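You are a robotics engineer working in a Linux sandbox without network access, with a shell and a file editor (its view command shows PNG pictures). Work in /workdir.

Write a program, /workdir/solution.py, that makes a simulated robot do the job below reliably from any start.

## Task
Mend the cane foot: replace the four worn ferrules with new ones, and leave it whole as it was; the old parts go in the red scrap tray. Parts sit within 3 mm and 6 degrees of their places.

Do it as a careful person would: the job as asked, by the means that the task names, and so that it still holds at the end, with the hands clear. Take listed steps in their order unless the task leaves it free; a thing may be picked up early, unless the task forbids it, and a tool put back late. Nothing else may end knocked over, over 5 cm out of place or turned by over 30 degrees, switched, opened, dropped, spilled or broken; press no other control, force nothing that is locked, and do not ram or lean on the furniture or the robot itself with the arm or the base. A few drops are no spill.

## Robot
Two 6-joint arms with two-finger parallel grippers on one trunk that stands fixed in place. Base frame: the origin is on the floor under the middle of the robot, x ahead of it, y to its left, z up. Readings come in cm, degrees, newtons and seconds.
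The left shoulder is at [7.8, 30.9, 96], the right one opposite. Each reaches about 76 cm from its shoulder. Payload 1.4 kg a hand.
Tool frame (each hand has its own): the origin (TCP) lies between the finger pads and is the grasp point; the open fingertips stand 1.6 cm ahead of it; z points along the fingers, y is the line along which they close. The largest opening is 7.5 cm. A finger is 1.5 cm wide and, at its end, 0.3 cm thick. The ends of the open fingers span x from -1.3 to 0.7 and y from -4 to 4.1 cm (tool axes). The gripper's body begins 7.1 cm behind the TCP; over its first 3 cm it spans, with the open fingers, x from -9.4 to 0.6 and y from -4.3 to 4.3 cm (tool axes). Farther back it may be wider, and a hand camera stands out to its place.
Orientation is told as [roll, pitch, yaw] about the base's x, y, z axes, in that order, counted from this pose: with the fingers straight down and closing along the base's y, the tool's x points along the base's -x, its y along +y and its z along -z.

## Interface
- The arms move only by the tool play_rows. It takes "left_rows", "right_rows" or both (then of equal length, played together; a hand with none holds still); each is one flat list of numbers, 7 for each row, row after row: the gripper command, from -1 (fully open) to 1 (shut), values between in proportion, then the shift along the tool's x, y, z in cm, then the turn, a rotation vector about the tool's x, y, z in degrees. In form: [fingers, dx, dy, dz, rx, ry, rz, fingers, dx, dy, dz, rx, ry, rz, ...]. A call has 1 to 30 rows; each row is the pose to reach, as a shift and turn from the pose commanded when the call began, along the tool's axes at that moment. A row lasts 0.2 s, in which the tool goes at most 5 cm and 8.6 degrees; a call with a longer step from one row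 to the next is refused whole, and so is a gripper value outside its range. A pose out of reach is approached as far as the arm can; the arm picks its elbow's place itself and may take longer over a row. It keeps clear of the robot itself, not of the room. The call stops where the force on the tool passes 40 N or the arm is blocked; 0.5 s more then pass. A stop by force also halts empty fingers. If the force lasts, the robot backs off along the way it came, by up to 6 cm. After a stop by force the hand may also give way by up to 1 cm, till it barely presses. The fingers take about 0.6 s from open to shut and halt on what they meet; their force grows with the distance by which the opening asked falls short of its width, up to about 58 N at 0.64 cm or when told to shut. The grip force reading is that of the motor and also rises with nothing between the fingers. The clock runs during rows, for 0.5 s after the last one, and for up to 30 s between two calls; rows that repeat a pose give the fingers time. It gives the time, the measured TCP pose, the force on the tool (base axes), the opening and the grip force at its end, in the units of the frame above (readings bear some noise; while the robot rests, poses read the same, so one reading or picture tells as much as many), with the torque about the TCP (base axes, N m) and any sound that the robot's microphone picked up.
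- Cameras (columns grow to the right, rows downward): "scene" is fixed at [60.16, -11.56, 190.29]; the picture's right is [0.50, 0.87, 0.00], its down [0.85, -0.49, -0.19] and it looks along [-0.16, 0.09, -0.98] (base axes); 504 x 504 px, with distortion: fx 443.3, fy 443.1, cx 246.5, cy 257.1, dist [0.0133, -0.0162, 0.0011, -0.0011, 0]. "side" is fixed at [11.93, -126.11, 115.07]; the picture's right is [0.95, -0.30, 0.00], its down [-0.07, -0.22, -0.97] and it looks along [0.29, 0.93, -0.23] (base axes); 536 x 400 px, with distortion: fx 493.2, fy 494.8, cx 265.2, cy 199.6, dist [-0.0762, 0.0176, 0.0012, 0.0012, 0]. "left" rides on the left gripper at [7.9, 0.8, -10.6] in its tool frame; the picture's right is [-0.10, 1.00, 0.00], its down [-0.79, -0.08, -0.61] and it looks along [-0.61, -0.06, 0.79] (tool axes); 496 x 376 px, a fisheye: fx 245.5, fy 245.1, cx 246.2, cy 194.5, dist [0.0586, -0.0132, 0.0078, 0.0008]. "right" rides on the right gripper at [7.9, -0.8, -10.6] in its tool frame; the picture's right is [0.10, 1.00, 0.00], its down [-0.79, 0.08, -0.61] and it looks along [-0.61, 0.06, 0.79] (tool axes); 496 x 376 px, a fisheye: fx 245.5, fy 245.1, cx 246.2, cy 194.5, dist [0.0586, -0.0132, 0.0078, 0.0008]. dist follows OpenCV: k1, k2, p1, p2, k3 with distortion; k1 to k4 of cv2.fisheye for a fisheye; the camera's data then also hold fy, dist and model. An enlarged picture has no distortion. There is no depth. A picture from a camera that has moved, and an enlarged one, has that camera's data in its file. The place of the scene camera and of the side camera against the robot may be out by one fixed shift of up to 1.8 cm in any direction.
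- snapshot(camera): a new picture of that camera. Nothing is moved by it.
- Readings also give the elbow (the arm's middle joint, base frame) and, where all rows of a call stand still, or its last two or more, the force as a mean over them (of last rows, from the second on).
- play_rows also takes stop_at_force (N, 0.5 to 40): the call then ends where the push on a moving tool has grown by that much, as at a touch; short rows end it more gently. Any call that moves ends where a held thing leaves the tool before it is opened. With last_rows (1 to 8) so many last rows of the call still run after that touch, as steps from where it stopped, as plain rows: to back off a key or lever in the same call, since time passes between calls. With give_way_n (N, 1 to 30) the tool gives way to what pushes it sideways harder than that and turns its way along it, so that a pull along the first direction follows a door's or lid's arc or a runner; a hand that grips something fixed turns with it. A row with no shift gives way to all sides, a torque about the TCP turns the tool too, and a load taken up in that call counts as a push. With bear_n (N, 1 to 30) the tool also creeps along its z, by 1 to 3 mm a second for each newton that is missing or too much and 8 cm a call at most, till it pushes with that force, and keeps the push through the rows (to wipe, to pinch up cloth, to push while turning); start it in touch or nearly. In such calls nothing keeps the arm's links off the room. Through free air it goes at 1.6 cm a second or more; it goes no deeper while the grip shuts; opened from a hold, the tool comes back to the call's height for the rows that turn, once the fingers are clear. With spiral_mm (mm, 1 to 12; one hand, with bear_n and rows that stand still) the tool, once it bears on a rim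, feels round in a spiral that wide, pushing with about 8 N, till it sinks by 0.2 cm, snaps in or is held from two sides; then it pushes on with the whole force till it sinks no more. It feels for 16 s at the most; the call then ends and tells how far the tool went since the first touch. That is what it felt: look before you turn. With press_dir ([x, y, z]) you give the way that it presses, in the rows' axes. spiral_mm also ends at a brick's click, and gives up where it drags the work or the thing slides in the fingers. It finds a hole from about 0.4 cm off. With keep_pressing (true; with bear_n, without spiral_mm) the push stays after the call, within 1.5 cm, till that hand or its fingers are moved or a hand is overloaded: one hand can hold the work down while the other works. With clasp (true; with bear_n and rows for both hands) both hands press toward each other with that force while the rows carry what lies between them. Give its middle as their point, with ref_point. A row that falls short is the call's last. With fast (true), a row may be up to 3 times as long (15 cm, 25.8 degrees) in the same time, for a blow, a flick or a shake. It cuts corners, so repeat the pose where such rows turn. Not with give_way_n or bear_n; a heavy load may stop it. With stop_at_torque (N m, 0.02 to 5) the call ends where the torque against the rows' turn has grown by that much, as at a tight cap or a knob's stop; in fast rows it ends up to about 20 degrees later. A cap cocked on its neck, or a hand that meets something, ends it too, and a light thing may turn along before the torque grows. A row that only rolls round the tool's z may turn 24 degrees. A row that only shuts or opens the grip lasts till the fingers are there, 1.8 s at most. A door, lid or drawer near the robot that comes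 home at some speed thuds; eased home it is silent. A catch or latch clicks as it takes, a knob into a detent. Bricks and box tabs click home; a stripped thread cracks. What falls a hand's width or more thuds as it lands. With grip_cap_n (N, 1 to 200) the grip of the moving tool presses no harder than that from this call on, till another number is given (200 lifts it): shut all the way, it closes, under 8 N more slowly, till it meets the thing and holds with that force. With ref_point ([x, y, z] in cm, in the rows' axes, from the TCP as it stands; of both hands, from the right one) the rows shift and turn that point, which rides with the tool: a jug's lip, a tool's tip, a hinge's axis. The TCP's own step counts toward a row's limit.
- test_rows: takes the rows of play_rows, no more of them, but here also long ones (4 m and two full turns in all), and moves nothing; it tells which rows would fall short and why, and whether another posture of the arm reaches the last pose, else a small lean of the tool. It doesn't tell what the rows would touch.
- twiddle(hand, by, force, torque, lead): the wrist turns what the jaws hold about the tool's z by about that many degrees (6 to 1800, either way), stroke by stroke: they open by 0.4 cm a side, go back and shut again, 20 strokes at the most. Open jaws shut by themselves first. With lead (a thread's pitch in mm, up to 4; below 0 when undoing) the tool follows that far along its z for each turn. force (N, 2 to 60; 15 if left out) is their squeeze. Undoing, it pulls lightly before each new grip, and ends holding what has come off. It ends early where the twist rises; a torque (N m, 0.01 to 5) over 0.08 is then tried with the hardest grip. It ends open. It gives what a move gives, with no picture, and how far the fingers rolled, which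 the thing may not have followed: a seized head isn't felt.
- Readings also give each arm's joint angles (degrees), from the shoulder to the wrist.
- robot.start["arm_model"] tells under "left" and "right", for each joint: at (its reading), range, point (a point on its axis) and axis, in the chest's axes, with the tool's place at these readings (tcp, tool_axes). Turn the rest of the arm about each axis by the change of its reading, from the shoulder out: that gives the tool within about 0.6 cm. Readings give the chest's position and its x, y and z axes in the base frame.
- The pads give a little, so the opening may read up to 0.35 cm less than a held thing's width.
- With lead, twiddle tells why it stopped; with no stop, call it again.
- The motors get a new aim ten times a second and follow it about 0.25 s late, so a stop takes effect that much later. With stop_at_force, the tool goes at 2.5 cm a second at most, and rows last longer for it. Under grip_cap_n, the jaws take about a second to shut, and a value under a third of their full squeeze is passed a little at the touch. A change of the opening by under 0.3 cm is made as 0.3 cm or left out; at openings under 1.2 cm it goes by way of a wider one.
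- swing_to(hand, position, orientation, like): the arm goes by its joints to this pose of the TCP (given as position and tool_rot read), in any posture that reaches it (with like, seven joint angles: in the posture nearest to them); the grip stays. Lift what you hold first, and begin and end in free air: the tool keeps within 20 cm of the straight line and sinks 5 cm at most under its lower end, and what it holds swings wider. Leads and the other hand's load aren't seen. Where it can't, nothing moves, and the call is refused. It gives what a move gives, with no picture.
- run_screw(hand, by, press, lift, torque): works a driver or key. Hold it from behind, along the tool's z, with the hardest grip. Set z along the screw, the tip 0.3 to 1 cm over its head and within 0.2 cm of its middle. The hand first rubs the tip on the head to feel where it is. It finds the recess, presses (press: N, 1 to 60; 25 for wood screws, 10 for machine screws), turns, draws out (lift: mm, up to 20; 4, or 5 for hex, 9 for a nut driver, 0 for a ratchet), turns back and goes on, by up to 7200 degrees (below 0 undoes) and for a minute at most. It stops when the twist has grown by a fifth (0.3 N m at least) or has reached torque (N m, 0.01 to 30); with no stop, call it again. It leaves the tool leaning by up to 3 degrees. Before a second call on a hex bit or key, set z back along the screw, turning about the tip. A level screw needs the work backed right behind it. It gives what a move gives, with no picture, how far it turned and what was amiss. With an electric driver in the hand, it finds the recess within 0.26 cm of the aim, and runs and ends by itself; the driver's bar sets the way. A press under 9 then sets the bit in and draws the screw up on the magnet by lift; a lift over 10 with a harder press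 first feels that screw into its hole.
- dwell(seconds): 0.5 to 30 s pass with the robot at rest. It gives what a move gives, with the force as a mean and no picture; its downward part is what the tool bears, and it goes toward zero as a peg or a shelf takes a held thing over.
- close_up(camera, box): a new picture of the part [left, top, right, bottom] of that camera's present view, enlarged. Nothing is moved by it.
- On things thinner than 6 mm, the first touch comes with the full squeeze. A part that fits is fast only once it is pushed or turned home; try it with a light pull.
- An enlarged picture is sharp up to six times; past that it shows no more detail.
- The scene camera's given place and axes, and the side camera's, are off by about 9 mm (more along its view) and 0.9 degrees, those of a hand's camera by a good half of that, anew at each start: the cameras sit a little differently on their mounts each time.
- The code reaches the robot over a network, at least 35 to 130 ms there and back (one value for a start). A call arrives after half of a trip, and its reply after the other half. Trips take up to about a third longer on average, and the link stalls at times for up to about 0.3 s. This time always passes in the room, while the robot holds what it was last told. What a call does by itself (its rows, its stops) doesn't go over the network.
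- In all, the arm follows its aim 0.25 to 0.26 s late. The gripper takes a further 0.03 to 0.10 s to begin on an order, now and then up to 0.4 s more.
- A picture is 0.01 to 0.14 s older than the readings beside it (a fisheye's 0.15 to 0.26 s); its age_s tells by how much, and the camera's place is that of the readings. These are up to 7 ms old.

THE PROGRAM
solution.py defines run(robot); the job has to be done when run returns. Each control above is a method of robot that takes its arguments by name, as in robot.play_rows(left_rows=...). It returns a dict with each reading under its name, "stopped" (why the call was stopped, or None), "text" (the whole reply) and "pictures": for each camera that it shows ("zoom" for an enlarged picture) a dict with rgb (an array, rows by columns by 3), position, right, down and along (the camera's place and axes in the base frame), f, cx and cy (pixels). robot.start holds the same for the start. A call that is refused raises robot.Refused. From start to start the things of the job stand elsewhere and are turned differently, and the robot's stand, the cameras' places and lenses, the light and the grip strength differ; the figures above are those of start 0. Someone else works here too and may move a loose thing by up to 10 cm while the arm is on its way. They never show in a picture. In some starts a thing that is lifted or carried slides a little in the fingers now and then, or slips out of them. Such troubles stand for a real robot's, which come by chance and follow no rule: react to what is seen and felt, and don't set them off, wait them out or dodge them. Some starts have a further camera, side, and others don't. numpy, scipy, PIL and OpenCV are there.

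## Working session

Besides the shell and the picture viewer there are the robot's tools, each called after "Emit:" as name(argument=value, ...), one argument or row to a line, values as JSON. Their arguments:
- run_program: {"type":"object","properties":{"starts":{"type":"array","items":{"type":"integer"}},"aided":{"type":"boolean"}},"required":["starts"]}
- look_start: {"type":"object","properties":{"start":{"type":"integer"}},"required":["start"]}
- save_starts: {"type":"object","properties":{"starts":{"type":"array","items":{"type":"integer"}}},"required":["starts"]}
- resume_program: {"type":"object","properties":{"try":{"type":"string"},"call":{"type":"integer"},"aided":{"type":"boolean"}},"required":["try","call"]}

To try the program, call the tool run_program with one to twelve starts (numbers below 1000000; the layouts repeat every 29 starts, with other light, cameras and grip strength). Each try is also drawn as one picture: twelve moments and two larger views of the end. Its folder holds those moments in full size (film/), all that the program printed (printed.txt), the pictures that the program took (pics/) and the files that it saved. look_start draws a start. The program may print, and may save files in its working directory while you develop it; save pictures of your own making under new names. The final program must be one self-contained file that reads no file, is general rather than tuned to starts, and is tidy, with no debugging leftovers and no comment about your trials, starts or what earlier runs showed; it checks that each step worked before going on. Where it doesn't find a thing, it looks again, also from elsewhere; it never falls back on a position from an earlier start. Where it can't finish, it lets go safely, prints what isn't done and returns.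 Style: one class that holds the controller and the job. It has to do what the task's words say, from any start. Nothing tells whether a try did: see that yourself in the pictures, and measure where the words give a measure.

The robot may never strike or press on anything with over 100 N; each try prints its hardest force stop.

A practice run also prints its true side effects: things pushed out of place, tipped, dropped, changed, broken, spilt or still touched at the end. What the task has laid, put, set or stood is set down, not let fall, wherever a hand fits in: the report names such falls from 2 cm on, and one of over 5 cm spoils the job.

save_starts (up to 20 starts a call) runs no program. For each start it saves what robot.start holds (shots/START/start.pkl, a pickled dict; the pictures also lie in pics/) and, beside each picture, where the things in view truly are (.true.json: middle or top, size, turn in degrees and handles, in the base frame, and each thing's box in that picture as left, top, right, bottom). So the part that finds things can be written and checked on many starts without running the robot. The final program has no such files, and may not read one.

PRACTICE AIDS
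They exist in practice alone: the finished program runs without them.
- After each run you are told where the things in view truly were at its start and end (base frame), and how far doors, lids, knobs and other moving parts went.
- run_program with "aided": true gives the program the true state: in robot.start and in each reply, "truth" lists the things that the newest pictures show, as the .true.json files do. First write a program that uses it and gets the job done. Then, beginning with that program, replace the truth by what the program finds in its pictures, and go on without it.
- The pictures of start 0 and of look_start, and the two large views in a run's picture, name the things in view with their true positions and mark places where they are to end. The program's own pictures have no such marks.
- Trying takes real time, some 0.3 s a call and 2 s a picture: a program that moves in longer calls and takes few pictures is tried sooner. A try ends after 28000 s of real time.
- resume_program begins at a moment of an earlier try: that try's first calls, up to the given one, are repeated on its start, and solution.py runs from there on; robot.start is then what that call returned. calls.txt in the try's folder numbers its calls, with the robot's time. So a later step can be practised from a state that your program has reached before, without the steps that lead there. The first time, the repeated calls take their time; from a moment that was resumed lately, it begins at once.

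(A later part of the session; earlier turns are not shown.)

```bash
cd /workdir && grep -n -A14 "^press_home" /tmp/mock_0.txt | head -60; echo ------; grep -n -B6 "no longer where it stood" /tmp/mock_9.txt | head -50; sed -n 272,300p src/e_job.py
```

```text
103:press_home #82 t118 [ 41.6  -31.27  83.97]
104-    83 t121 r at [ 41.2  -31.28  90.51] t 12 az -0 miss [ 0.04 -0.01  0.02] F [0.0, 0.0, 0.0] w 7.5
105-      fit#84 ferrule 0.96 at [ 41.61 -31.26  84.47] d [0.02 0.   0.2 ] axis [ 0.03 -0.    1.  ]
106-    85 t123 r at [ 41.28 -31.28  86.01] t 10 az 0 miss [ 0.05 -0.02  0.01] F [0.0, 0.0, 0.0] w 4.8
107-    87 t125 r at [ 41.27 -31.28  85.99] t 7 az -0 miss [ 1.24 -0.04  1.65] F [12.5, -0.6, 17.2] w 3.04 touch
108-      HEARD 88 None ['heard: snap']
109-    88 t127 r at [ 41.47 -31.29  85.58] t 0 az -0 miss [ 2.36 -0.09  3.45] F [28.2, -1.2, 44.0] w 3.04 touch
110-    89 t129 r at [ 41.27 -31.28  85.5 ] t 6 az -0 miss [-0.    0.   -0.49] F [4.5, -0.2, 5.0] w 3.04 touch
111-    90 t130 r at [ 41.2  -31.28  85.46] t 8 az -0 miss [-0.62  0.02 -1.75] F [-5.0, 0.2, -17.2] w 3.04 touch
112-    91 t132 r at [ 41.27 -31.28  85.5 ] t 6 az -0 miss [ 0.29 -0.01  0.11] F [-0.8, 0.0, -3.2] w 3.04 touch
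113-    93 t134 r at [ 41.21 -31.28  90.76] t 6 az -0 miss [-0.15  0.   -0.06] F [0.0, 0.0, 0.0] w 5.0
114-fetch #93 t134 [47.37 19.88 75.04] [ 41.7  -14.27  83.97]
115-plan_pick #93 t134 [47.37 19.88 75.04] [ 41.7  -14.27  83.97]
116-   -> left hold [-1.52  0.    1.18] [ 0.94 -0.   -0.34] cpu 0.8
117-    94 t137 r at [ 21.28 -45.27 102.56] t 18 az -45 miss [-0.02  0.04 -0.02] F [0.0, 0.0, 0.0] w 5.0
--
149:press_home #122 t183 [ 41.7  -14.27  83.97]
150-    123 t186 r at [ 41.26 -14.49  90.52] t 12 az 23 miss [-0.04 -0.05  0.03] F [0.0, 0.0, 0.0] w 7.5
151-      fit#124 ferrule 0.99 at [ 41.6  -14.65  84.43] d [0.02 0.01 0.19] axis [0.03 0.01 1.  ]
152-    125 t188 r at [ 41.38 -14.84  85.99] t 10 az 22 miss [ 0.14 -0.05  0.03] F [0.0, 0.0, 0.0] w 4.8
153-    127 t190 r at [ 41.46 -14.71  86.04] t 7 az 22 miss [1.2  0.51 1.89] F [9.9, 5.1, 18.9] w 3.04 touch
154-      HEARD 128 None ['heard: snap']
155-    128 t192 r at [ 41.68 -14.61  85.62] t 0 az 22 miss [2.36 1.03 4.06] F [25.9, 11.9, 48.1] w 3.04 touch
156-    129 t194 r at [ 41.45 -14.71  85.54] t 7 az 22 miss [-0.01 -0.   -0.5 ] F [2.5, 2.0, 2.4] w 3.04 touch
157-    130 t196 r at [ 41.42 -14.72  87.51] t 9 az 22 miss [-0.57 -0.24  0.06] F [-6.1, -1.6, 0.0] w 3.04 touch
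158-    131 t197 r at [ 41.47 -14.71  86.04] t 7 az 22 miss [0.3  0.12 0.7 ] F [-2.3, -0.0, 0.3] w 3.04 touch
159-    133 t200 r at [ 41.68 -14.71  91.05] t 7 az 22 miss [-0.   -0.    0.11] F [0.0, 0.0, 0.0] w 5.0
160-Trouble: a new ferrule doesn't hold on its leg
161-recover #133 t200
162-survey #133 t200
163-    134 t203 r at [ 21.24 -45.28 102.5 ] t 18 az -45 miss [-0.06  0.03 -0.08] F [0.0, 0.0, 0.0] w 5.0
--
172:press_home #137 t203 [ 41.7  -14.27  83.97]
173-    138 t206 r at [ 41.32 -14.38  90.61] t 12 az 23 miss [0.02 0.06 0.12] F [0.0, 0.0, 0.0] w 7.5
174-      fit#139 ferrule 0.99 at [ 41.59 -14.65  84.44] d [0.02 0.01 0.19] axis [0.03 0.01 1.  ]
175-    140 t208 r at [ 41.16 -14.76  85.89] t 10 az 23 miss [-0.08  0.04 -0.07] F [0.0, 0.0, 0.0] w 4.8
176-    142 t210 r at [ 41.3  -14.78  85.95] t 7 az 22 miss [1.18 0.5  1.89] F [11.6, 5.7, 19.4] w 3.04 touch
177-      HEARD 143 None ['heard: snap']
178-    143 t212 r at [ 41.5  -14.69  85.54] t 0 az 22 miss [2.25 0.98 4.04] F [24.2, 11.0, 49.4] w 3.04 touch
179-    144 t214 r at [ 41.29 -14.78  85.45] t 7 az 22 miss [-0.01 -0.   -0.5 ] F [1.5, 1.4, 3.6] w 3.04 touch
180-    145 t215 r at [ 41.23 -14.81  85.42] t 8 az 22 miss [-0.58 -0.25 -1.93] F [-4.8, -1.4, -18.5] w 3.04 touch
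181-    146 t217 r at [ 41.31 -14.78  85.46] t 6 az 22 miss [0.28 0.12 0.2 ] F [-0.8, -0.1, -3.4] w 3.04 touch
182-    148 t220 r at [ 41.38 -14.75  90.8 ] t 6 az 22 miss [-0.02  0.02 -0.  ] F [0.0, 0.0, 0.0] w 5.0
183-fetch #148 t220 [40.85 43.31 75.04] [ 53.6  -31.35  83.97]
184-plan_pick #148 t220 [40.85 43.31 75.04] [ 53.6  -31.35  83.97]
185-   -> left hold [-1.41  0.    1.4 ] [ 0.87 -0.   -0.5 ] cpu 0.6
186-    149 t223 r at [ 21.4  -45.39 102.59] t 18 az -45 miss [ 0.1  -0.08  0.01] F [0.0, 0.0, 0.0] w 5.0
--
215:press_home #175 t268 [ 53.6  -31.35  83.97]
216-    176 t271 r at [ 53.17 -31.36  90.55] t 15 az 0 miss [ 0.01 -0.01  0.09] F [0.0, 0.0, 0.0] w 7.5
217-      fit#177 ferrule 0.99 at [ 53.65 -31.18  84.27] d [ 0.01 -0.01  0.2 ] axis [ 0.03 -0.    1.  ]
218-    178 t273 r at [ 53.18 -31.16  85.64] t 13 az -0 miss [-0.09  0.03 -0.14] F [0.0, 0.0, 0.0] w 4.8
219-    180 t275 r at [ 53.31 -31.22  85.72] t 8 az -0 miss [ 1.65 -0.04  2.73] F [15.3, -0.6, 27.0] w 3.04 touch
220-      HEARD 181 None ['heard: snap']
221-    181 t277 r at [ 53.23 -31.21  85.25] t -0 az -0 miss [ 2.76 -0.05  5.91] F [30.8, -0.7, 68.3] w 3.04 touch
222-    182 t280 r at [ 53.28 -31.21  85.21] t 9 az -0 miss [-0.03  0.01 -0.51] F [-0.7, 0.3, 2.1] w 3.04 touch
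223-    183 t281 r at [ 53.26 -31.21  87.67] t 11 az -0 miss [-0.71  0.02 -0.06] F [-6.7, 0.9, 0.0] w 3.04 touch
224-    184 t283 r at [ 53.31 -31.21  85.72] t 8 az -0 miss [0.36 0.   0.99] F [-1.9, 0.4, 2.4] w 3.04 touch
225-    186 t286 r at [ 53.48 -31.25  90.5 ] t 8 az -0 miss [-0.02  0.    0.02] F [0.0, 0.0, 0.0] w 5.0
226-Trouble: a new ferrule doesn't hold on its leg
------
42-    33 t47 r at [ 54.67 -30.6   86.76] t 22 az 0 miss [0.1  0.02 0.03] F [0.0, 0.0, 0.0] w 4.8
43-    35 t52 r at [ 60.08 -30.79  97.54] t 42 az 1 miss [-0.07 -0.08 -0.14] F [0.0, 0.0, 0.0] w 3.04 touch
44-    36 t54 r at [ 54.45 -30.84  97.27] t 22 az -0 miss [-0.19 -0.05 -0.27] F [0.0, 0.0, 0.0] w 3.04 touch
45-scrap #36 t54
46-    37 t56 r at [ 66.85 -37.36  84.77] t 40 az -0 miss [ 0.02 -0.05  0.12] F [0.0, 0.0, 0.0] w 3.04
47-      tray#38 [ 50.76 -35.22  74.75] d [-10.26   0.95] yaw 107 share 0.00
48:Trouble: the scrap tray is no longer where it stood
--
62-      loose#48 1.00 at [ 62.55 -38.45  76.91] d [ 0.55 -0.78  0.66] axis [-0.01 -0.01  1.  ]
63-      loose#48 1.00 at [ 56.85 -37.89  76.88] d [ 0.52 -0.56  0.64] axis [-0.01 -0.01  1.  ]
64-   loose [([58.1, 33.8, 77.4], 'new'), ([47.0, 20.9, 76.2], 'new'), ([53.7, 7.6, 76.2], 'new'), ([51.8, 23.6, 76.2], 'new'), ([62.6, -38.5, 76.8], 'worn'), ([56.9, -38.0, 76.8], 'worn')] tray [ 61.1  -36.31  74.75] board [60.   34.33 74.75]
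65-scrap #48 t63
66-    49 t67 r at [ 64.35 -42.28  84.49] t 40 az -30 miss [-0.01  0.06 -0.16] F [0.0, 0.0, 0.0] w 3.04
67-      tray#50 [ 49.2  -32.39  74.75] d [-11.9    3.92] yaw 176 share 0.00
68:Trouble: the scrap tray is no longer where it stood
--
82-      loose#59 1.00 at [ 62.56 -38.46  76.89] d [ 0.56 -0.79  0.64] axis [-0.01 -0.01  1.  ]
83-      loose#59 1.00 at [ 56.85 -37.89  76.88] d [ 0.52 -0.56  0.64] axis [-0.01 -0.01  1.  ]
84-   loose [([58.1, 33.8, 77.4], 'new'), ([47.0, 20.9, 76.2], 'new'), ([51.8, 23.6, 76.2], 'new'), ([53.7, 7.6, 76.2], 'new'), ([62.6, -38.5, 76.8], 'worn'), ([56.9, -38.0, 76.8], 'worn')] tray [ 61.09 -36.36  74.75] board [60.   34.33 74.75]
85-scrap #59 t74
86-    60 t78 r at [ 64.31 -42.43  84.62] t 40 az -30 miss [-0.08 -0.06 -0.03] F [0.0, 0.0, 0.0] w 3.04
87-      tray#61 [ 48.54 -34.66  74.75] d [-12.55   1.7 ] yaw 170 share 0.00
88:Trouble: the scrap tray is no longer where it stood
--
102-      loose#70 1.00 at [ 62.57 -38.46  76.88] d [ 0.57 -0.8   0.63] axis [-0.01 -0.01  1.  ]
103-      loose#70 1.00 at [ 56.84 -37.88  76.91] d [ 0.51 -0.54  0.66] axis [-0.01 -0.01  1.  ]
104-   loose [([58.1, 33.8, 77.4], 'new'), ([47.0, 20.9, 76.2], 'new'), ([51.8, 23.6, 76.2], 'new'), ([53.7, 7.6, 76.2], 'new'), ([62.6, -38.5, 76.8], 'worn'), ([56.9, -38.0, 76.8], 'worn')] tray [ 61.02 -36.35  74.75] board [60.   34.33 74.75]
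105-scrap #70 t85
106-    71 t88 r at [ 64.33 -42.52  84.69] t 40 az -30 miss [-0.02 -0.17  0.04] F [0.0, 0.0, 0.0] w 3.04
107-      tray#72 [ 48.76 -33.26  74.75] d [-12.26   3.09] yaw 189 share 0.00
108:Trouble: the scrap tray is no longer where it stood
--
122-      loose#81 1.00 at [ 62.54 -38.43  76.95] d [ 0.54 -0.76  0.7 ] axis [-0.01 -0.01  1.  ]
123-      loose#81 1.00 at [ 56.86 -37.89  76.88] d [ 0.52 -0.56  0.63] axis [-0.01 -0.01  1.  ]
124-   loose [([58.1, 33.8, 77.4], 'new'), ([47.0, 20.9, 76.2], 'new'), ([51.8, 23.6, 76.2], 'new'), ([53.7, 7.6, 76.2], 'new'), ([62.6, -38.5, 76.8], 'worn'), ([56.9, -38.0, 76.8], 'worn')] tray [ 61.1  -36.41  74.75] board [60.   34.33 74.75]
125-scrap #81 t95
126-    82 t99 r at [ 64.33 -42.63  84.64] t 40 az -30 miss [ 0.01 -0.16 -0.01] F [0.0, 0.0, 0.0] w 3.04
127-      tray#83 [ 48.94 -33.43  74.75] d [-12.16   2.97] yaw 173 share 0.00
128:Trouble: the scrap tray is no longer where it stood
--
142-      loose#92 1.00 at [ 62.56 -38.46  76.89] d [ 0.56 -0.79  0.65] axis [-0.01 -0.01  1.  ]
143-      loose#92 1.00 at [ 56.84 -37.87  76.91] d [ 0.51 -0.54  0.67] axis [-0.01 -0.01  1.  ]
144-   loose [([58.1, 33.8, 77.4], 'new'), ([51.8, 23.6, 76.2], 'new'), ([47.0, 20.9, 76.2], 'new'), ([53.7, 7.6, 76.2], 'new'), ([62.6, -38.5, 76.8], 'worn'), ([56.9, -38.0, 76.8], 'worn')] tray [ 61.06 -36.48  74.75] board [60.   34.33 74.75]
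145-scrap #92 t106
146-    93 t109 r at [ 64.34 -42.37  84.74] t 40 az -30 miss [0.   0.14 0.09] F [0.0, 0.0, 0.0] w 3.04
147-      tray#94 [ 48.85 -33.29  74.75] d [-12.22   3.19] yaw 189 share 0.00
148:Trouble: the scrap tray is no longer where it stood
--
162-      loose#103 1.00 at [ 62.56 -38.46  76.89] d [ 0.56 -0.79  0.64] axis [-0.01 -0.01  1.  ]
163-      loose#103 1.00 at [ 56.85 -37.89  76.89] d [ 0.52 -0.55  0.64] axis [-0.01 -0.01  1.  ]
            self.hover(self.fitter, pos + expected - leg.pos, rot, height, [leg])
            seen = self.sight_on_leg(expected, spread, "grey")
            if seen.score < 0.4:
                raise RuntimeError("the hand camera doesn't see the ferrule that the scene camera shows")
            expected = seen.pos
        shift = expected - leg.pos
        self.scene_shift, self.table = self.scene_shift + shift, self.table + shift[2]
        for thing in (self.cane, self.views["scene"], *self.legs):
            thing.pos = thing.pos + shift
        leg.seat = leg.pos
        self.map_table(self.views["scene"])

    def map_table(self, view):
        self.tabletop, self.paper = table_regions(view, self.table)
        board = find_board(view, self.table)
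        if self.board is None or board.score > 0.8 * self.board.score:
            self.board = board
        red = (redness(plan_of(view, self.table + 2)) > 0.25) & (self.tabletop > -15)
        middle = peaks(cv2.blur(red.astype(np.float32), (45, 45)), 1, 1)[0]
        tray = fit_tray(view, self.table, middle, 2.5, rad(np.arange(0, 180, 3)))
        if tray.share > 0.5:
            self.tray_is_at(tray)

    def tray_is_at(self, tray):
        """Takes note of the tray's place; what lay in it has come along."""
        for ferrule in filter(self.in_tray, self.loose):
            ferrule.pos = ferrule.pos + tray.pos - self.tray.pos
        self.tray = tray
```

```bash
cd /workdir && cat src/d_plan.py; sed -n 1,292p src/a_geom.py
```

```text
from c_scene import *


# ---------------------------------------------------------------- room for the hand

FOOT_HEIGHT, SOCKET_DEPTH = 12.4, 2.8       # table to a seated ferrule's top; how deep a leg goes into it
FULL_OPENING = 7.5
FIRM_GRIP, LIGHT_GRIP = 200, 3              # N; off its leg, a ferrule gives in a firm grip and no longer fits
HOVER = 5.0                                 # how far above a grasp the hand stops to look
PINCH = np.array([-0.2, 0.0, 0.7])          # where the pads meet a ferrule, in the tool frame
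HEAD = 1.4                                  # the middle of a ferrule's head, along its axis

# Balls (x, y, z, radius) that cover the hand, in the tool frame. A finger's y counts from its pad.
FINGER_BALLS = np.array([
    (-0.35, 0.15, 1.35, 0.25), (0.35, 0.15, 1.3, 0.25), (-1.2, 0.2, 0.4, 0.35), (0.35, 0.2, 0.2, 0.35),
    (-2.2, 0.4, -1.2, 0.55), (0.1, 0.4, -1.2, 0.6), (-3.2, 0.7, -3.0, 0.8), (-0.3, 0.8, -3.0, 1.0),
    (-1.0, 1.9, -5.8, 1.8), (-4.4, 1.2, -5.6, 1.4), (-8.2, 0.6, -6.5, 1.1)])
BODY_BALLS = np.array([(x, y, -8.7, 1.9) for x in (-7.6, -4.4, -1.2) for y in (-2.6, 2.6)] + [
    (-4.4, 0, -12, 3.2), (2, 0, -12, 0.7), (5, 0, -12, 0.7), (9, 0, -12, 2.3)])


def arm_balls(arm, joints, opening, hold=None):
    """Balls that cover the hand, what it holds, and the arm; the last three are the upper arm's."""
    finger = FINGER_BALLS + [0, opening / 2, 0, 0]
    load = [] if hold is None else [(*(hold.pos + s * hold.axis), 1.6) for s in (-1, 1)]
    hand = np.vstack([finger, finger * [1, -1, 1, 1], *load, BODY_BALLS])
    doubt = 0.06 * np.maximum(np.linalg.norm(hand[:, :3], axis=1) - 2, 0)
    pos, rot = forward(arm, joints)
    shoulder, elbow, neck, wrist = np.moveaxis(skeleton(arm, joints), -2, 0)
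    pitch = joints[..., 1:4].sum(axis=-1)[..., None]
    motor = wrist + 5.5 * (np.cos(pitch) * UP - np.sin(pitch) * heading(joints[..., 0]))
    links = [wrist, motor, *np.linspace(neck, elbow, 5), *np.linspace(elbow, shoulder, 4)[1:]]
    centres = np.concatenate([pos[..., None, :] + hand[:, :3] @ np.swapaxes(rot, -1, -2), np.stack(links, axis=-2)], -2)
    return centres, np.r_[hand[:, 3] + doubt, 4.5, 5.0, [6.0] * 5, [5.0] * 3]


def block(pos, half, rot=np.eye(3), rounding=0.0, soft=False):
    """A rounded box that is in the way. Touching a soft one does no harm, but may spoil a grasp."""
    return Record(pos=np.asarray(pos, float), half=np.asarray(half, float), rot=rot, rounding=rounding, soft=soft)


def bar(a, b, radius, soft=False):
    return block((a + b) / 2, [0, 0, np.linalg.norm(b - a) / 2], frame_along(unit(b - a)), radius, soft)


def distance_to(obstacle, points):
    beyond = np.abs((points - obstacle.pos) @ obstacle.rot) - obstacle.half
    x, y, z = np.moveaxis(beyond, -1, 0)
    outside = np.maximum(beyond, 0)
    inside = np.minimum(np.maximum(np.maximum(x, y), z), 0)
    return np.sqrt(np.einsum("...i,...i", outside, outside)) + inside - obstacle.rounding


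def gaps(room, arm, joints, opening, hold=None):
    """For each posture, the smallest gaps to the table, to hard things and to soft things."""
    centres, radii = arm_balls(arm, joints, opening, hold)
    camera, upper_arm = centres[:, -11], centres[:, -4:]
    hard = np.linalg.norm(upper_arm - camera[:, None], axis=2).min(axis=1) - 7.5
    centres, radii = centres[:, :-3], radii[:-3]
    height = centres[..., 2] - room.table
    soft = np.min((height - 2.5 * plan_value(room.paper, centres)) / 2.7 - radii, axis=1)
    for obstacle in room.blocks:
        which = np.flatnonzero(distance_to(obstacle, centres[:, -12]) < 25)
        least = soft if obstacle.soft else hard
        least[which] = np.minimum(least[which], np.min(distance_to(obstacle, centres[which]) - radii, axis=1))
    return np.min(height - radii, axis=1), hard, soft


def pose_costs(room, arm, pos, rot, opening, rises=(0, HOVER / 2, HOVER)):
    """How awkward each tool pose is, the way straight down to it included; infinite where it can't be done."""
    costs = np.full(len(pos), np.inf)
    which = np.flatnonzero((rot[:, 2, 2] < -np.cos(rad(66))) & (np.abs(rot[:, 2, 1]) < 0.3))
    joints, margin = inverse(arm, pos[which] + np.multiply.outer(rises, UP)[:, None], rot[which])
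    margin = margin.min(axis=0)
    reached = margin > rad(4)
    if not reached.any():
        return costs
    which, joints, margin = which[reached], joints[:, reached], margin[reached]
    table, hard, soft = (gap.reshape(len(rises), -1).min(axis=0) for gap in gaps(room, arm, joints.reshape(-1, 6), opening))
    cost = (3 * np.maximum(1 - margin / rad(16), 0) ** 2 + 4 * np.maximum(0.55 - table, 0)
            + 3 * np.maximum(1 - hard / 2, 0) ** 2 + 2 * np.maximum(0.7 - soft, 0)
            + 3 * np.abs(rot[which, 2, 1]) + (rot[which, 2, 0] + 0.25) ** 2 + 0.1 * joints[0, :, 5] ** 2)
    costs[which] = np.where((table > 0.15) & (hard > 0), cost, np.inf)
    return costs


def hold_across(slope, place=HEAD, pinch=PINCH):
    """A ferrule between the pads; it would stand mouth down with the tool tilted by slope."""
    axis = -np.array([np.sin(slope), 0, np.cos(slope)])
    return Record(pos=pinch - place * axis, axis=axis, width=3.2, cost=0.0 if place == HEAD else 1.5)


HOLDS = ([hold_across(slope, place) for place in (HEAD, -0.4) for slope in rad(np.arange(-180, 180, 5))]
         + [Record(pos=PINCH, axis=np.array([0.0, side, 0]), width=4.0, cost=1.0) for side in (-1, 1)])


def tool_poses(hold, places, axes):
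    """The tool poses that put a held ferrule at each place with each axis: one for every roll about that axis."""
    first = unit(np.cross([0, 1.0, 0] if abs(hold.axis[1]) < 0.7 else UP, hold.axis))
    inside = np.stack([np.cross(hold.axis, first), -first, hold.axis])
    rot = frame_along(axes)[:, None] @ (turn(rad(np.arange(0, 360, 7.5))[:, None] * UP) @ inside)
    return places[:, None] - rot @ hold.pos, rot


def best_poses(room, arm, holds, places, axes, **how):
    """For each hold and each pose of the ferrule: the least cost, and the tool pose that has it."""
    pos, rot = (np.array(part) for part in zip(*(tool_poses(hold, places, axes) for hold in holds)))
    costs = np.empty(pos.shape[:3])
    for width in {hold.width for hold in holds}:
        some = np.array([hold.width == width for hold in holds])
        costs[some] = pose_costs(room, arm, pos[some].reshape(-1, 3), rot[some].reshape(-1, 3, 3), width + 1.6,
                                 **how).reshape(costs[some].shape)
    best = (*np.indices(costs.shape[:2]), np.argmin(costs, axis=2))
    return costs[best], pos[best], rot[best]


def ferrule_axis(way, tilt):
    way, tilt = np.broadcast_arrays(way, tilt)
    return np.sin(tilt)[..., None] * heading(way) + np.cos(tilt)[..., None] * UP


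def resting_height(axis):
    """How high a ferrule's middle is when its lowest point touches the ground."""
    radius, place = np.concatenate(FERRULE).T
    return np.max(radius * np.hypot(axis[..., :1], axis[..., 1:2]) - place * axis[..., 2:], axis=-1)


def route(room, arm, goal):
    """The stretches of a short, safe way from the arm's posture to the goal, or None."""
    def ways_out(joints):
        pos, rot = forward(arm, joints)
        rises = np.array([3.0, 7, 12, 18])[:, None]
        raised, margin = inverse(arm, pos + rises * UP - rises ** 2 / 40 * heading(joints[0]), np.tile(rot, (4, 1, 1)))
        return [joints, *raised[margin > 0], np.r_[joints[0], TUCKED]]

    corners = np.array([(arm.joints, a, b, goal) for a in ways_out(arm.joints) for b in ways_out(goal)])
    stretches = [np.linspace(corners[:, k], corners[:, k + 1], count, axis=1) for k, count in enumerate((8, 30, 8))]
    paths = np.concatenate(stretches, axis=1)
    gap = np.min(gaps(room, arm, paths.reshape(-1, 6), arm.opening, arm.hold), axis=0).reshape(len(paths), -1)
    lengths = row_counts(arm, paths)
    cost = np.sum(lengths * (1 + 12 * np.exp(-np.maximum(gap[:, 1:], -5) / 0.8)), axis=1)
    best = int(np.argmin(cost))
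    if gap[best].min() < min(0, gap[best, 0], gap[best, -1]) - 0.7:
        return None
    return [stretch[best] for stretch in stretches if np.ptp(stretch[best], axis=0).max() > 1e-6]
"""Mend a four-legged cane foot: pull off the worn ferrules, scrap them, push on new ones.

Lengths are in cm and angles in radians, unless a name or comment says degrees.
A ferrule's axis points from its open mouth to its head.
"""
from itertools import chain
from types import SimpleNamespace as Record

import cv2
import numpy as np
from scipy.linalg import block_diag
from scipy.spatial.transform import Rotation

HANDS = ("left", "right")
UP = np.array([0.0, 0.0, 1.0])
FINGERS_DOWN = np.diag([-1.0, 1.0, -1.0])
rad = np.radians

# The parts. A solid is a list of convex pieces, each a list of (radius, place along the axis).
FERRULE = ([(1.2, -2.0), (1.4, 0.85)], [(1.4, 0.85), (1.6, 1.05), (1.6, 1.85), (1.45, 2.0)])
ROD = ([(0.8, -3.6), (0.8, 0.0)],)      # the straight end of a leg, from its top down


# ---------------------------------------------------------------- geometry

def unit(v):
    v = np.asarray(v, float)
    return v / (np.linalg.norm(v, axis=-1, keepdims=True) + 1e-12)


def turn(vector):
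    """Rotation matrices of rotation vectors."""
    vector = np.asarray(vector, float)
    return Rotation.from_rotvec(vector.reshape(-1, 3)).as_matrix().reshape(vector.shape[:-1] + (3, 3))


def turn_vector(matrix):
    return Rotation.from_matrix(matrix).as_rotvec()


def turn_between(a, b):
    """The smallest rotation that takes direction a to direction b."""
    return turn(unit(np.cross(a, b)) * angle_between(a, b))


def angle_between(a, b):
    return np.arccos(np.clip(np.sum(unit(a) * unit(b), axis=-1), -1, 1))


def frame_along(axis):
    """Rotations whose third column is the axis, and whose first is level."""
    first = unit(np.cross(UP + [1e-6, 0, 0], axis))
    return np.stack([first, np.cross(axis, first), axis], axis=-1)


def heading(angle):
    angle = np.asarray(angle, float)
    return np.stack([np.cos(angle), np.sin(angle), 0 * angle], axis=-1)


def tool_rotation(azimuth, tilt, lean=0.0):
    """Fingers pointing down, tipped by tilt toward the azimuth, then leant sideways about that direction."""
    azimuth, tilt, lean = (np.asarray(a, float)[..., None] for a in np.broadcast_arrays(azimuth, tilt, lean))
    return turn(azimuth * UP) @ turn(lean * [1, 0, 0]) @ turn(tilt * [0, -1, 0]) @ FINGERS_DOWN


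def grid(*values):
    """Every combination of the values, as one flat array for each."""
    return [a.ravel() for a in np.meshgrid(*values, indexing="ij")]


# ---------------------------------------------------------------- cameras

def view_of(picture):
    u, _, v = np.linalg.svd(np.array([picture["right"], picture["down"], picture["along"]], float).T)
    return Record(rgb=np.asarray(picture["rgb"]), pos=np.array(picture["position"], float), rot=u @ v,
                  f=np.array([picture["f"], picture.get("fy", picture["f"])], float),
                  c=np.array([picture["cx"], picture["cy"]], float),
                  model=picture.get("model"), dist=picture.get("dist"), slopes={},
                  hidden=np.zeros(np.shape(picture["rgb"])[:2], np.float32))


def distort(view, xy):
    """From the ideal image plane to the lens's."""
    r2 = np.sum(xy ** 2, axis=-1, keepdims=True)
    if view.model == "fisheye":
        r = np.sqrt(r2) + 1e-9
        t = np.arctan(r)
        return xy * t / r * np.polyval([*view.dist[::-1], 1.0], t * t)
    if view.model == "radial":
        k1, k2, p1, p2, k3 = view.dist
        r2 = np.minimum(r2, 1.5)
        slant = 2 * (xy[..., :1] * p2 + xy[..., 1:] * p1)
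        return xy * (np.polyval([k3, k2, k1, 1.0], r2) + slant) + r2 * [p2, p1]
    return xy


def project(view, points):
    local = (np.asarray(points, float) - view.pos) @ view.rot
    return distort(view, local[..., :2] / np.maximum(local[..., 2:], 1e-3)) * view.f + view.c


def on_level(view, pixels, height):
    """Where the rays through these pixels meet a level plane."""
    goal = (np.asarray(pixels, float) - view.c) / view.f
    xy = goal.copy()
    for _ in range(20):
        xy = xy + (goal - distort(view, xy))
    ray = np.concatenate([xy, np.ones_like(xy[..., :1])], axis=-1) @ view.rot.T
    return view.pos + ray * (height - view.pos[2]) / ray[..., 2:]


def in_picture(view, pixels, margin=2):
    height, width = view.rgb.shape[:2]
    return np.all((pixels > margin) & (pixels < np.array([width, height]) - 1 - margin), axis=-1)


def sample(image, pixels):
    """Interpolated values of an image at an array of pixels."""
    flat = np.clip(pixels, -9999, 9999).astype(np.float32).reshape(-1, 2)
    padded = np.resize(flat, (-(-len(flat) // 1000), 1000, 2))
    values = cv2.remap(image, padded, None, cv2.INTER_LINEAR, borderMode=cv2.BORDER_CONSTANT)
    return values.reshape((-1,) + image.shape[2:])[:len(flat)].reshape(pixels.shape[:-1] + image.shape[2:])


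def tones(rgb):
    """Log brightness, and warmth (log of red over blue), which shadows hardly lower."""
    rgb = rgb.astype(np.float32) + 10
    return np.dstack([np.log(rgb.mean(axis=2)), np.log(rgb[..., 0] / rgb[..., 2])])


# ---------------------------------------------------------------- fitting outlines to pictures

def solid_outline(solid, count=130, floor=-np.inf):
    """An outline function for a turned solid: points on its silhouette, and outward normals in the picture.

    Whatever lies lower along the axis than floor is left out."""
    angles = np.linspace(0, 2 * np.pi, 96, endpoint=False)
    pieces = [np.concatenate([r * heading(angles) + s * UP for r, s in rings]) for rings in solid]

    def outline(view, pos, rot):
        hulls = []
        for piece in pieces:
            pixels = project(view, pos + piece @ rot.T)
            order = cv2.convexHull(pixels.astype(np.float32), returnPoints=False).ravel()
            order = np.append(order, order[0])
            hulls.append((piece[order], pixels[order]))
        spacing = sum(np.linalg.norm(np.diff(p, axis=0), axis=1).sum() for _, p in hulls) / count
        points, normals = [], []
        for k, (corners, pixels) in enumerate(hulls):
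            steps = np.diff(pixels, axis=0)
            run = np.r_[0, np.cumsum(np.linalg.norm(steps, axis=1))]
            at = np.arange(spacing / 2, run[-1], spacing)
            side = np.searchsorted(run, at) - 1
            part = ((at - run[side]) / (run[side + 1] - run[side]))[:, None]
            point = corners[side] + part * (corners[side + 1] - corners[side])
            pixel = pixels[side] + part * steps[side]
            normal = unit(steps[side, ::-1] * [1, -1])
            normal *= np.sign(np.sum(normal * (pixel - pixels.mean(axis=0)), axis=1))[:, None]
            keep = point[:, 2] > floor
            for _, other in hulls[:k] + hulls[k + 1:]:
                other = other.astype(np.float32)
                keep &= [cv2.pointPolygonTest(other, (float(u), float(v)), True) < -1 for u, v in pixel]
            points.append(point[keep])
            normals.append(normal[keep])
        return pos + np.concatenate(points) @ rot.T, np.concatenate(normals)

    return outline


def joined_outline(*outlines):
    return lambda view, pos, rot: tuple(map(np.concatenate, zip(*(outline(view, pos, rot) for outline in outlines))))


def line_outline(lines, spacing=0.2):
    """An outline function for fixed polylines; outward is to the left of their way in the picture."""
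    starts, ways = [], []
    for line in lines:
        for a, b in zip(line[:-1], line[1:]):
            count = max(1, round(np.linalg.norm(b - a) / spacing))
            starts += [a + (b - a) * (k + 0.5) / count for k in range(count)]
            ways += [unit(b - a)] * count
    starts, ways = np.array(starts), np.array(ways)

    def outline(view, pos, rot):
        points = pos + starts @ rot.T
        along = project(view, points + 0.01 * ways @ rot.T) - project(view, points)
        return points, unit(along[:, ::-1] * [1, -1])

    return outline


def edge_strength(view, pixels, normals, blur, shade):
    """How much the picture looks like the rim of a thing of that shade at each pixel, from about 0 to 1."""
    blur = 2 ** (round(2 * np.log2(blur)) / 2)
    if blur not in view.slopes:
        smooth = cv2.GaussianBlur(tones(view.rgb), (0, 0), blur) * np.float32(2.5 * blur / 8)
        view.slopes[blur] = np.dstack([cv2.Sobel(smooth, -1, 1, 0), cv2.Sobel(smooth, -1, 0, 1)])
    slopes = sample(view.slopes[blur], pixels)
    nx, ny = normals[:, :1].astype(np.float32), normals[:, 1:].astype(np.float32)
    across = slopes[..., :2] * nx + slopes[..., 2:] * ny
    along = np.abs(slopes[..., :2] * ny - slopes[..., 2:] * nx)
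    light, warm = across[..., 0], across[..., 1]
    if shade == "black":
        step = light + 1.5 * warm
    elif shade == "grey":
        step = np.abs(light) + np.maximum(2.5 * warm, -warm)
    else:
        step = 1.5 * np.abs(light) + 1.5 * np.abs(warm)
    return np.maximum(np.tanh((step - 0.7 * (along[..., 0] + along[..., 1])) / 0.6), -0.2)


def linearise(view, outline, pos, rot, basis):
    """The outline's visible pixels, their normals, how they move with each column of the basis, and their share."""
    points, normals = outline(view, pos, rot)
    pixels = project(view, points)
    seen = in_picture(view, pixels, 3) & (sample(view.hidden, pixels) < 0.5)
    points, normals, pixels = points[seen], normals[seen], pixels[seen]
    moves = basis[:3].T[:, None] + np.cross(basis[3:].T[:, None], points - pos)
    return pixels, normals, (project(view, points + 0.01 * moves) - pixels) / 0.01, seen.mean()


def fit_outline(view, outline, pos, rots, spread, lean, shade, frame=np.eye(3), tries=3):
    """The pose near pos and one of the rots at which the outline best follows the picture's edges.

    spread (cm) and lean (radians) tell how unsure the given pose is along and about the frame's axes.
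    The result's score is about 1 for a crisp, whole outline."""
    rng = np.random.default_rng(0)
    basis = block_diag(frame * spread, frame * lean)

    def posed(rot, z):
        change = basis @ z
        return pos + change[:3], turn(change[3:]) @ rot

    def search(rot, z, offsets, blur):
        pixels, normals, motion, _ = linearise(view, outline, *posed(rot, z), basis)
        if len(pixels) < 12:
            return z + offsets, np.full(len(offsets), -1.0), np.zeros((len(offsets), 2))
        some = slice(None, None, max(1, len(pixels) // 50))
        moved = (offsets @ motion[:, some].reshape(6, -1)).reshape(len(offsets), -1, 2)
        score = edge_strength(view, pixels[some] + moved, normals[some], blur, shade).mean(axis=1)
        return z + offsets, score - 0.006 * np.sum((z + offsets) ** 2, axis=1), moved.mean(axis=1)

    pixels, _, motion, _ = linearise(view, outline, pos, rots[0], basis)
    best = Record(pos=pos, rot=rots[0], axis=rots[0][:, 2], score=0.0, rank=-1.0)
    if len(pixels) < 12:
        return best
    reach = np.sqrt(np.mean(np.sum(motion ** 2, axis=2), axis=1)) + 1e-6
    coarse = float(np.clip(reach.max() / 7, 1.5, np.ptp(pixels, axis=0).max() / 18 + 1.5))
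    offsets = rng.normal(size=(max(1200, 7000 // len(rots)), 6)) * np.where(reach > 0.6 * reach.max(), 1.5, 0.9)
    zs, scores, shifts = map(np.concatenate, zip(*(search(rot, np.zeros(6), offsets, coarse) for rot in rots)))
    rots = np.repeat(rots, len(offsets), axis=0)
    for _ in range(tries):
        first = int(np.argmax(scores))
        z, rot, cloud = zs[first], rots[first], np.diag(np.minimum(1.0, 2.5 * coarse / reach))
        scores[(np.linalg.norm(shifts - shifts[first], axis=1) < 3 * coarse) & (rots[:, :, 2] @ rot[:, 2] > 0.8)] = -9
        for blur in np.geomspace(coarse, 1.4, 5):
            tried, score, _ = search(rot, z, rng.normal(size=(500, len(cloud))) @ cloud, blur)
            elite = tried[np.argsort(-score)[:25]]
            z = elite[:8].mean(axis=0)
            cloud = np.vstack([(elite - z) / 4, np.diag(np.minimum(0.3, 0.3 * blur / reach))])
        for width in (4.0, 3.0, 2.0, 2.0):
            z = z + snap_to_edges(view, *linearise(view, outline, *posed(rot, z), basis)[:3], z, width, shade)
        place, rot = posed(rot, z)
        pixels, normals, _, seen = linearise(view, outline, place, rot, basis)
        if len(pixels) >= 12:
            score = float(edge_strength(view, pixels, normals, 1.4, shade).mean()) * min(1.0, seen / 0.45)
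            if score - 0.004 * z @ z > best.rank:
                best = Record(pos=place, rot=rot, axis=rot[:, 2], score=score, rank=score - 0.004 * z @ z)
    return best


def snap_to_edges(view, pixels, normals, motion, z, width, shade):
    """One least-squares step that lays the outline on the nearest edges, to a fraction of a pixel."""
    if len(pixels) < 12:
        return np.zeros(6)
    offsets = np.arange(-width - 1, width + 1.01, 0.5)
    line = pixels + offsets[:, None, None] * normals
    smooth = cv2.GaussianBlur(view.rgb.astype(np.float32), (0, 0), 1.0)
    slope = np.linalg.norm(sample(smooth, line + 0.5 * normals) - sample(smooth, line - 0.5 * normals), axis=2)
    peak = np.argmax(slope[1:-1] * np.exp(-0.5 * (offsets[1:-1, None] / width) ** 2), axis=0) + 1
    column = np.arange(len(pixels))
    before, top, after = (slope[peak + k, column] for k in (-1, 0, 1))
    found = offsets[peak] + 0.5 * np.clip((after - before) / (2 * (2 * top - before - after) + 1e-6), -1, 1)
    trust = np.clip(edge_strength(view, line[peak, column], normals, 1.4, shade), 0, 1) * 40 / len(pixels)
    trust *= top >= np.maximum(before, after) - 0.5
    slopes = np.sum(motion * normals, axis=2).T
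    step = np.zeros(6)
    for scale in (width, width / 2, width / 3, width / 3):
        weight = 4 * trust / (1 + ((found - slopes @ step) / scale) ** 2) ** 2
        step = np.linalg.solve(slopes.T * weight @ slopes + np.eye(6), slopes.T @ (weight * found) - z)
    return step
```

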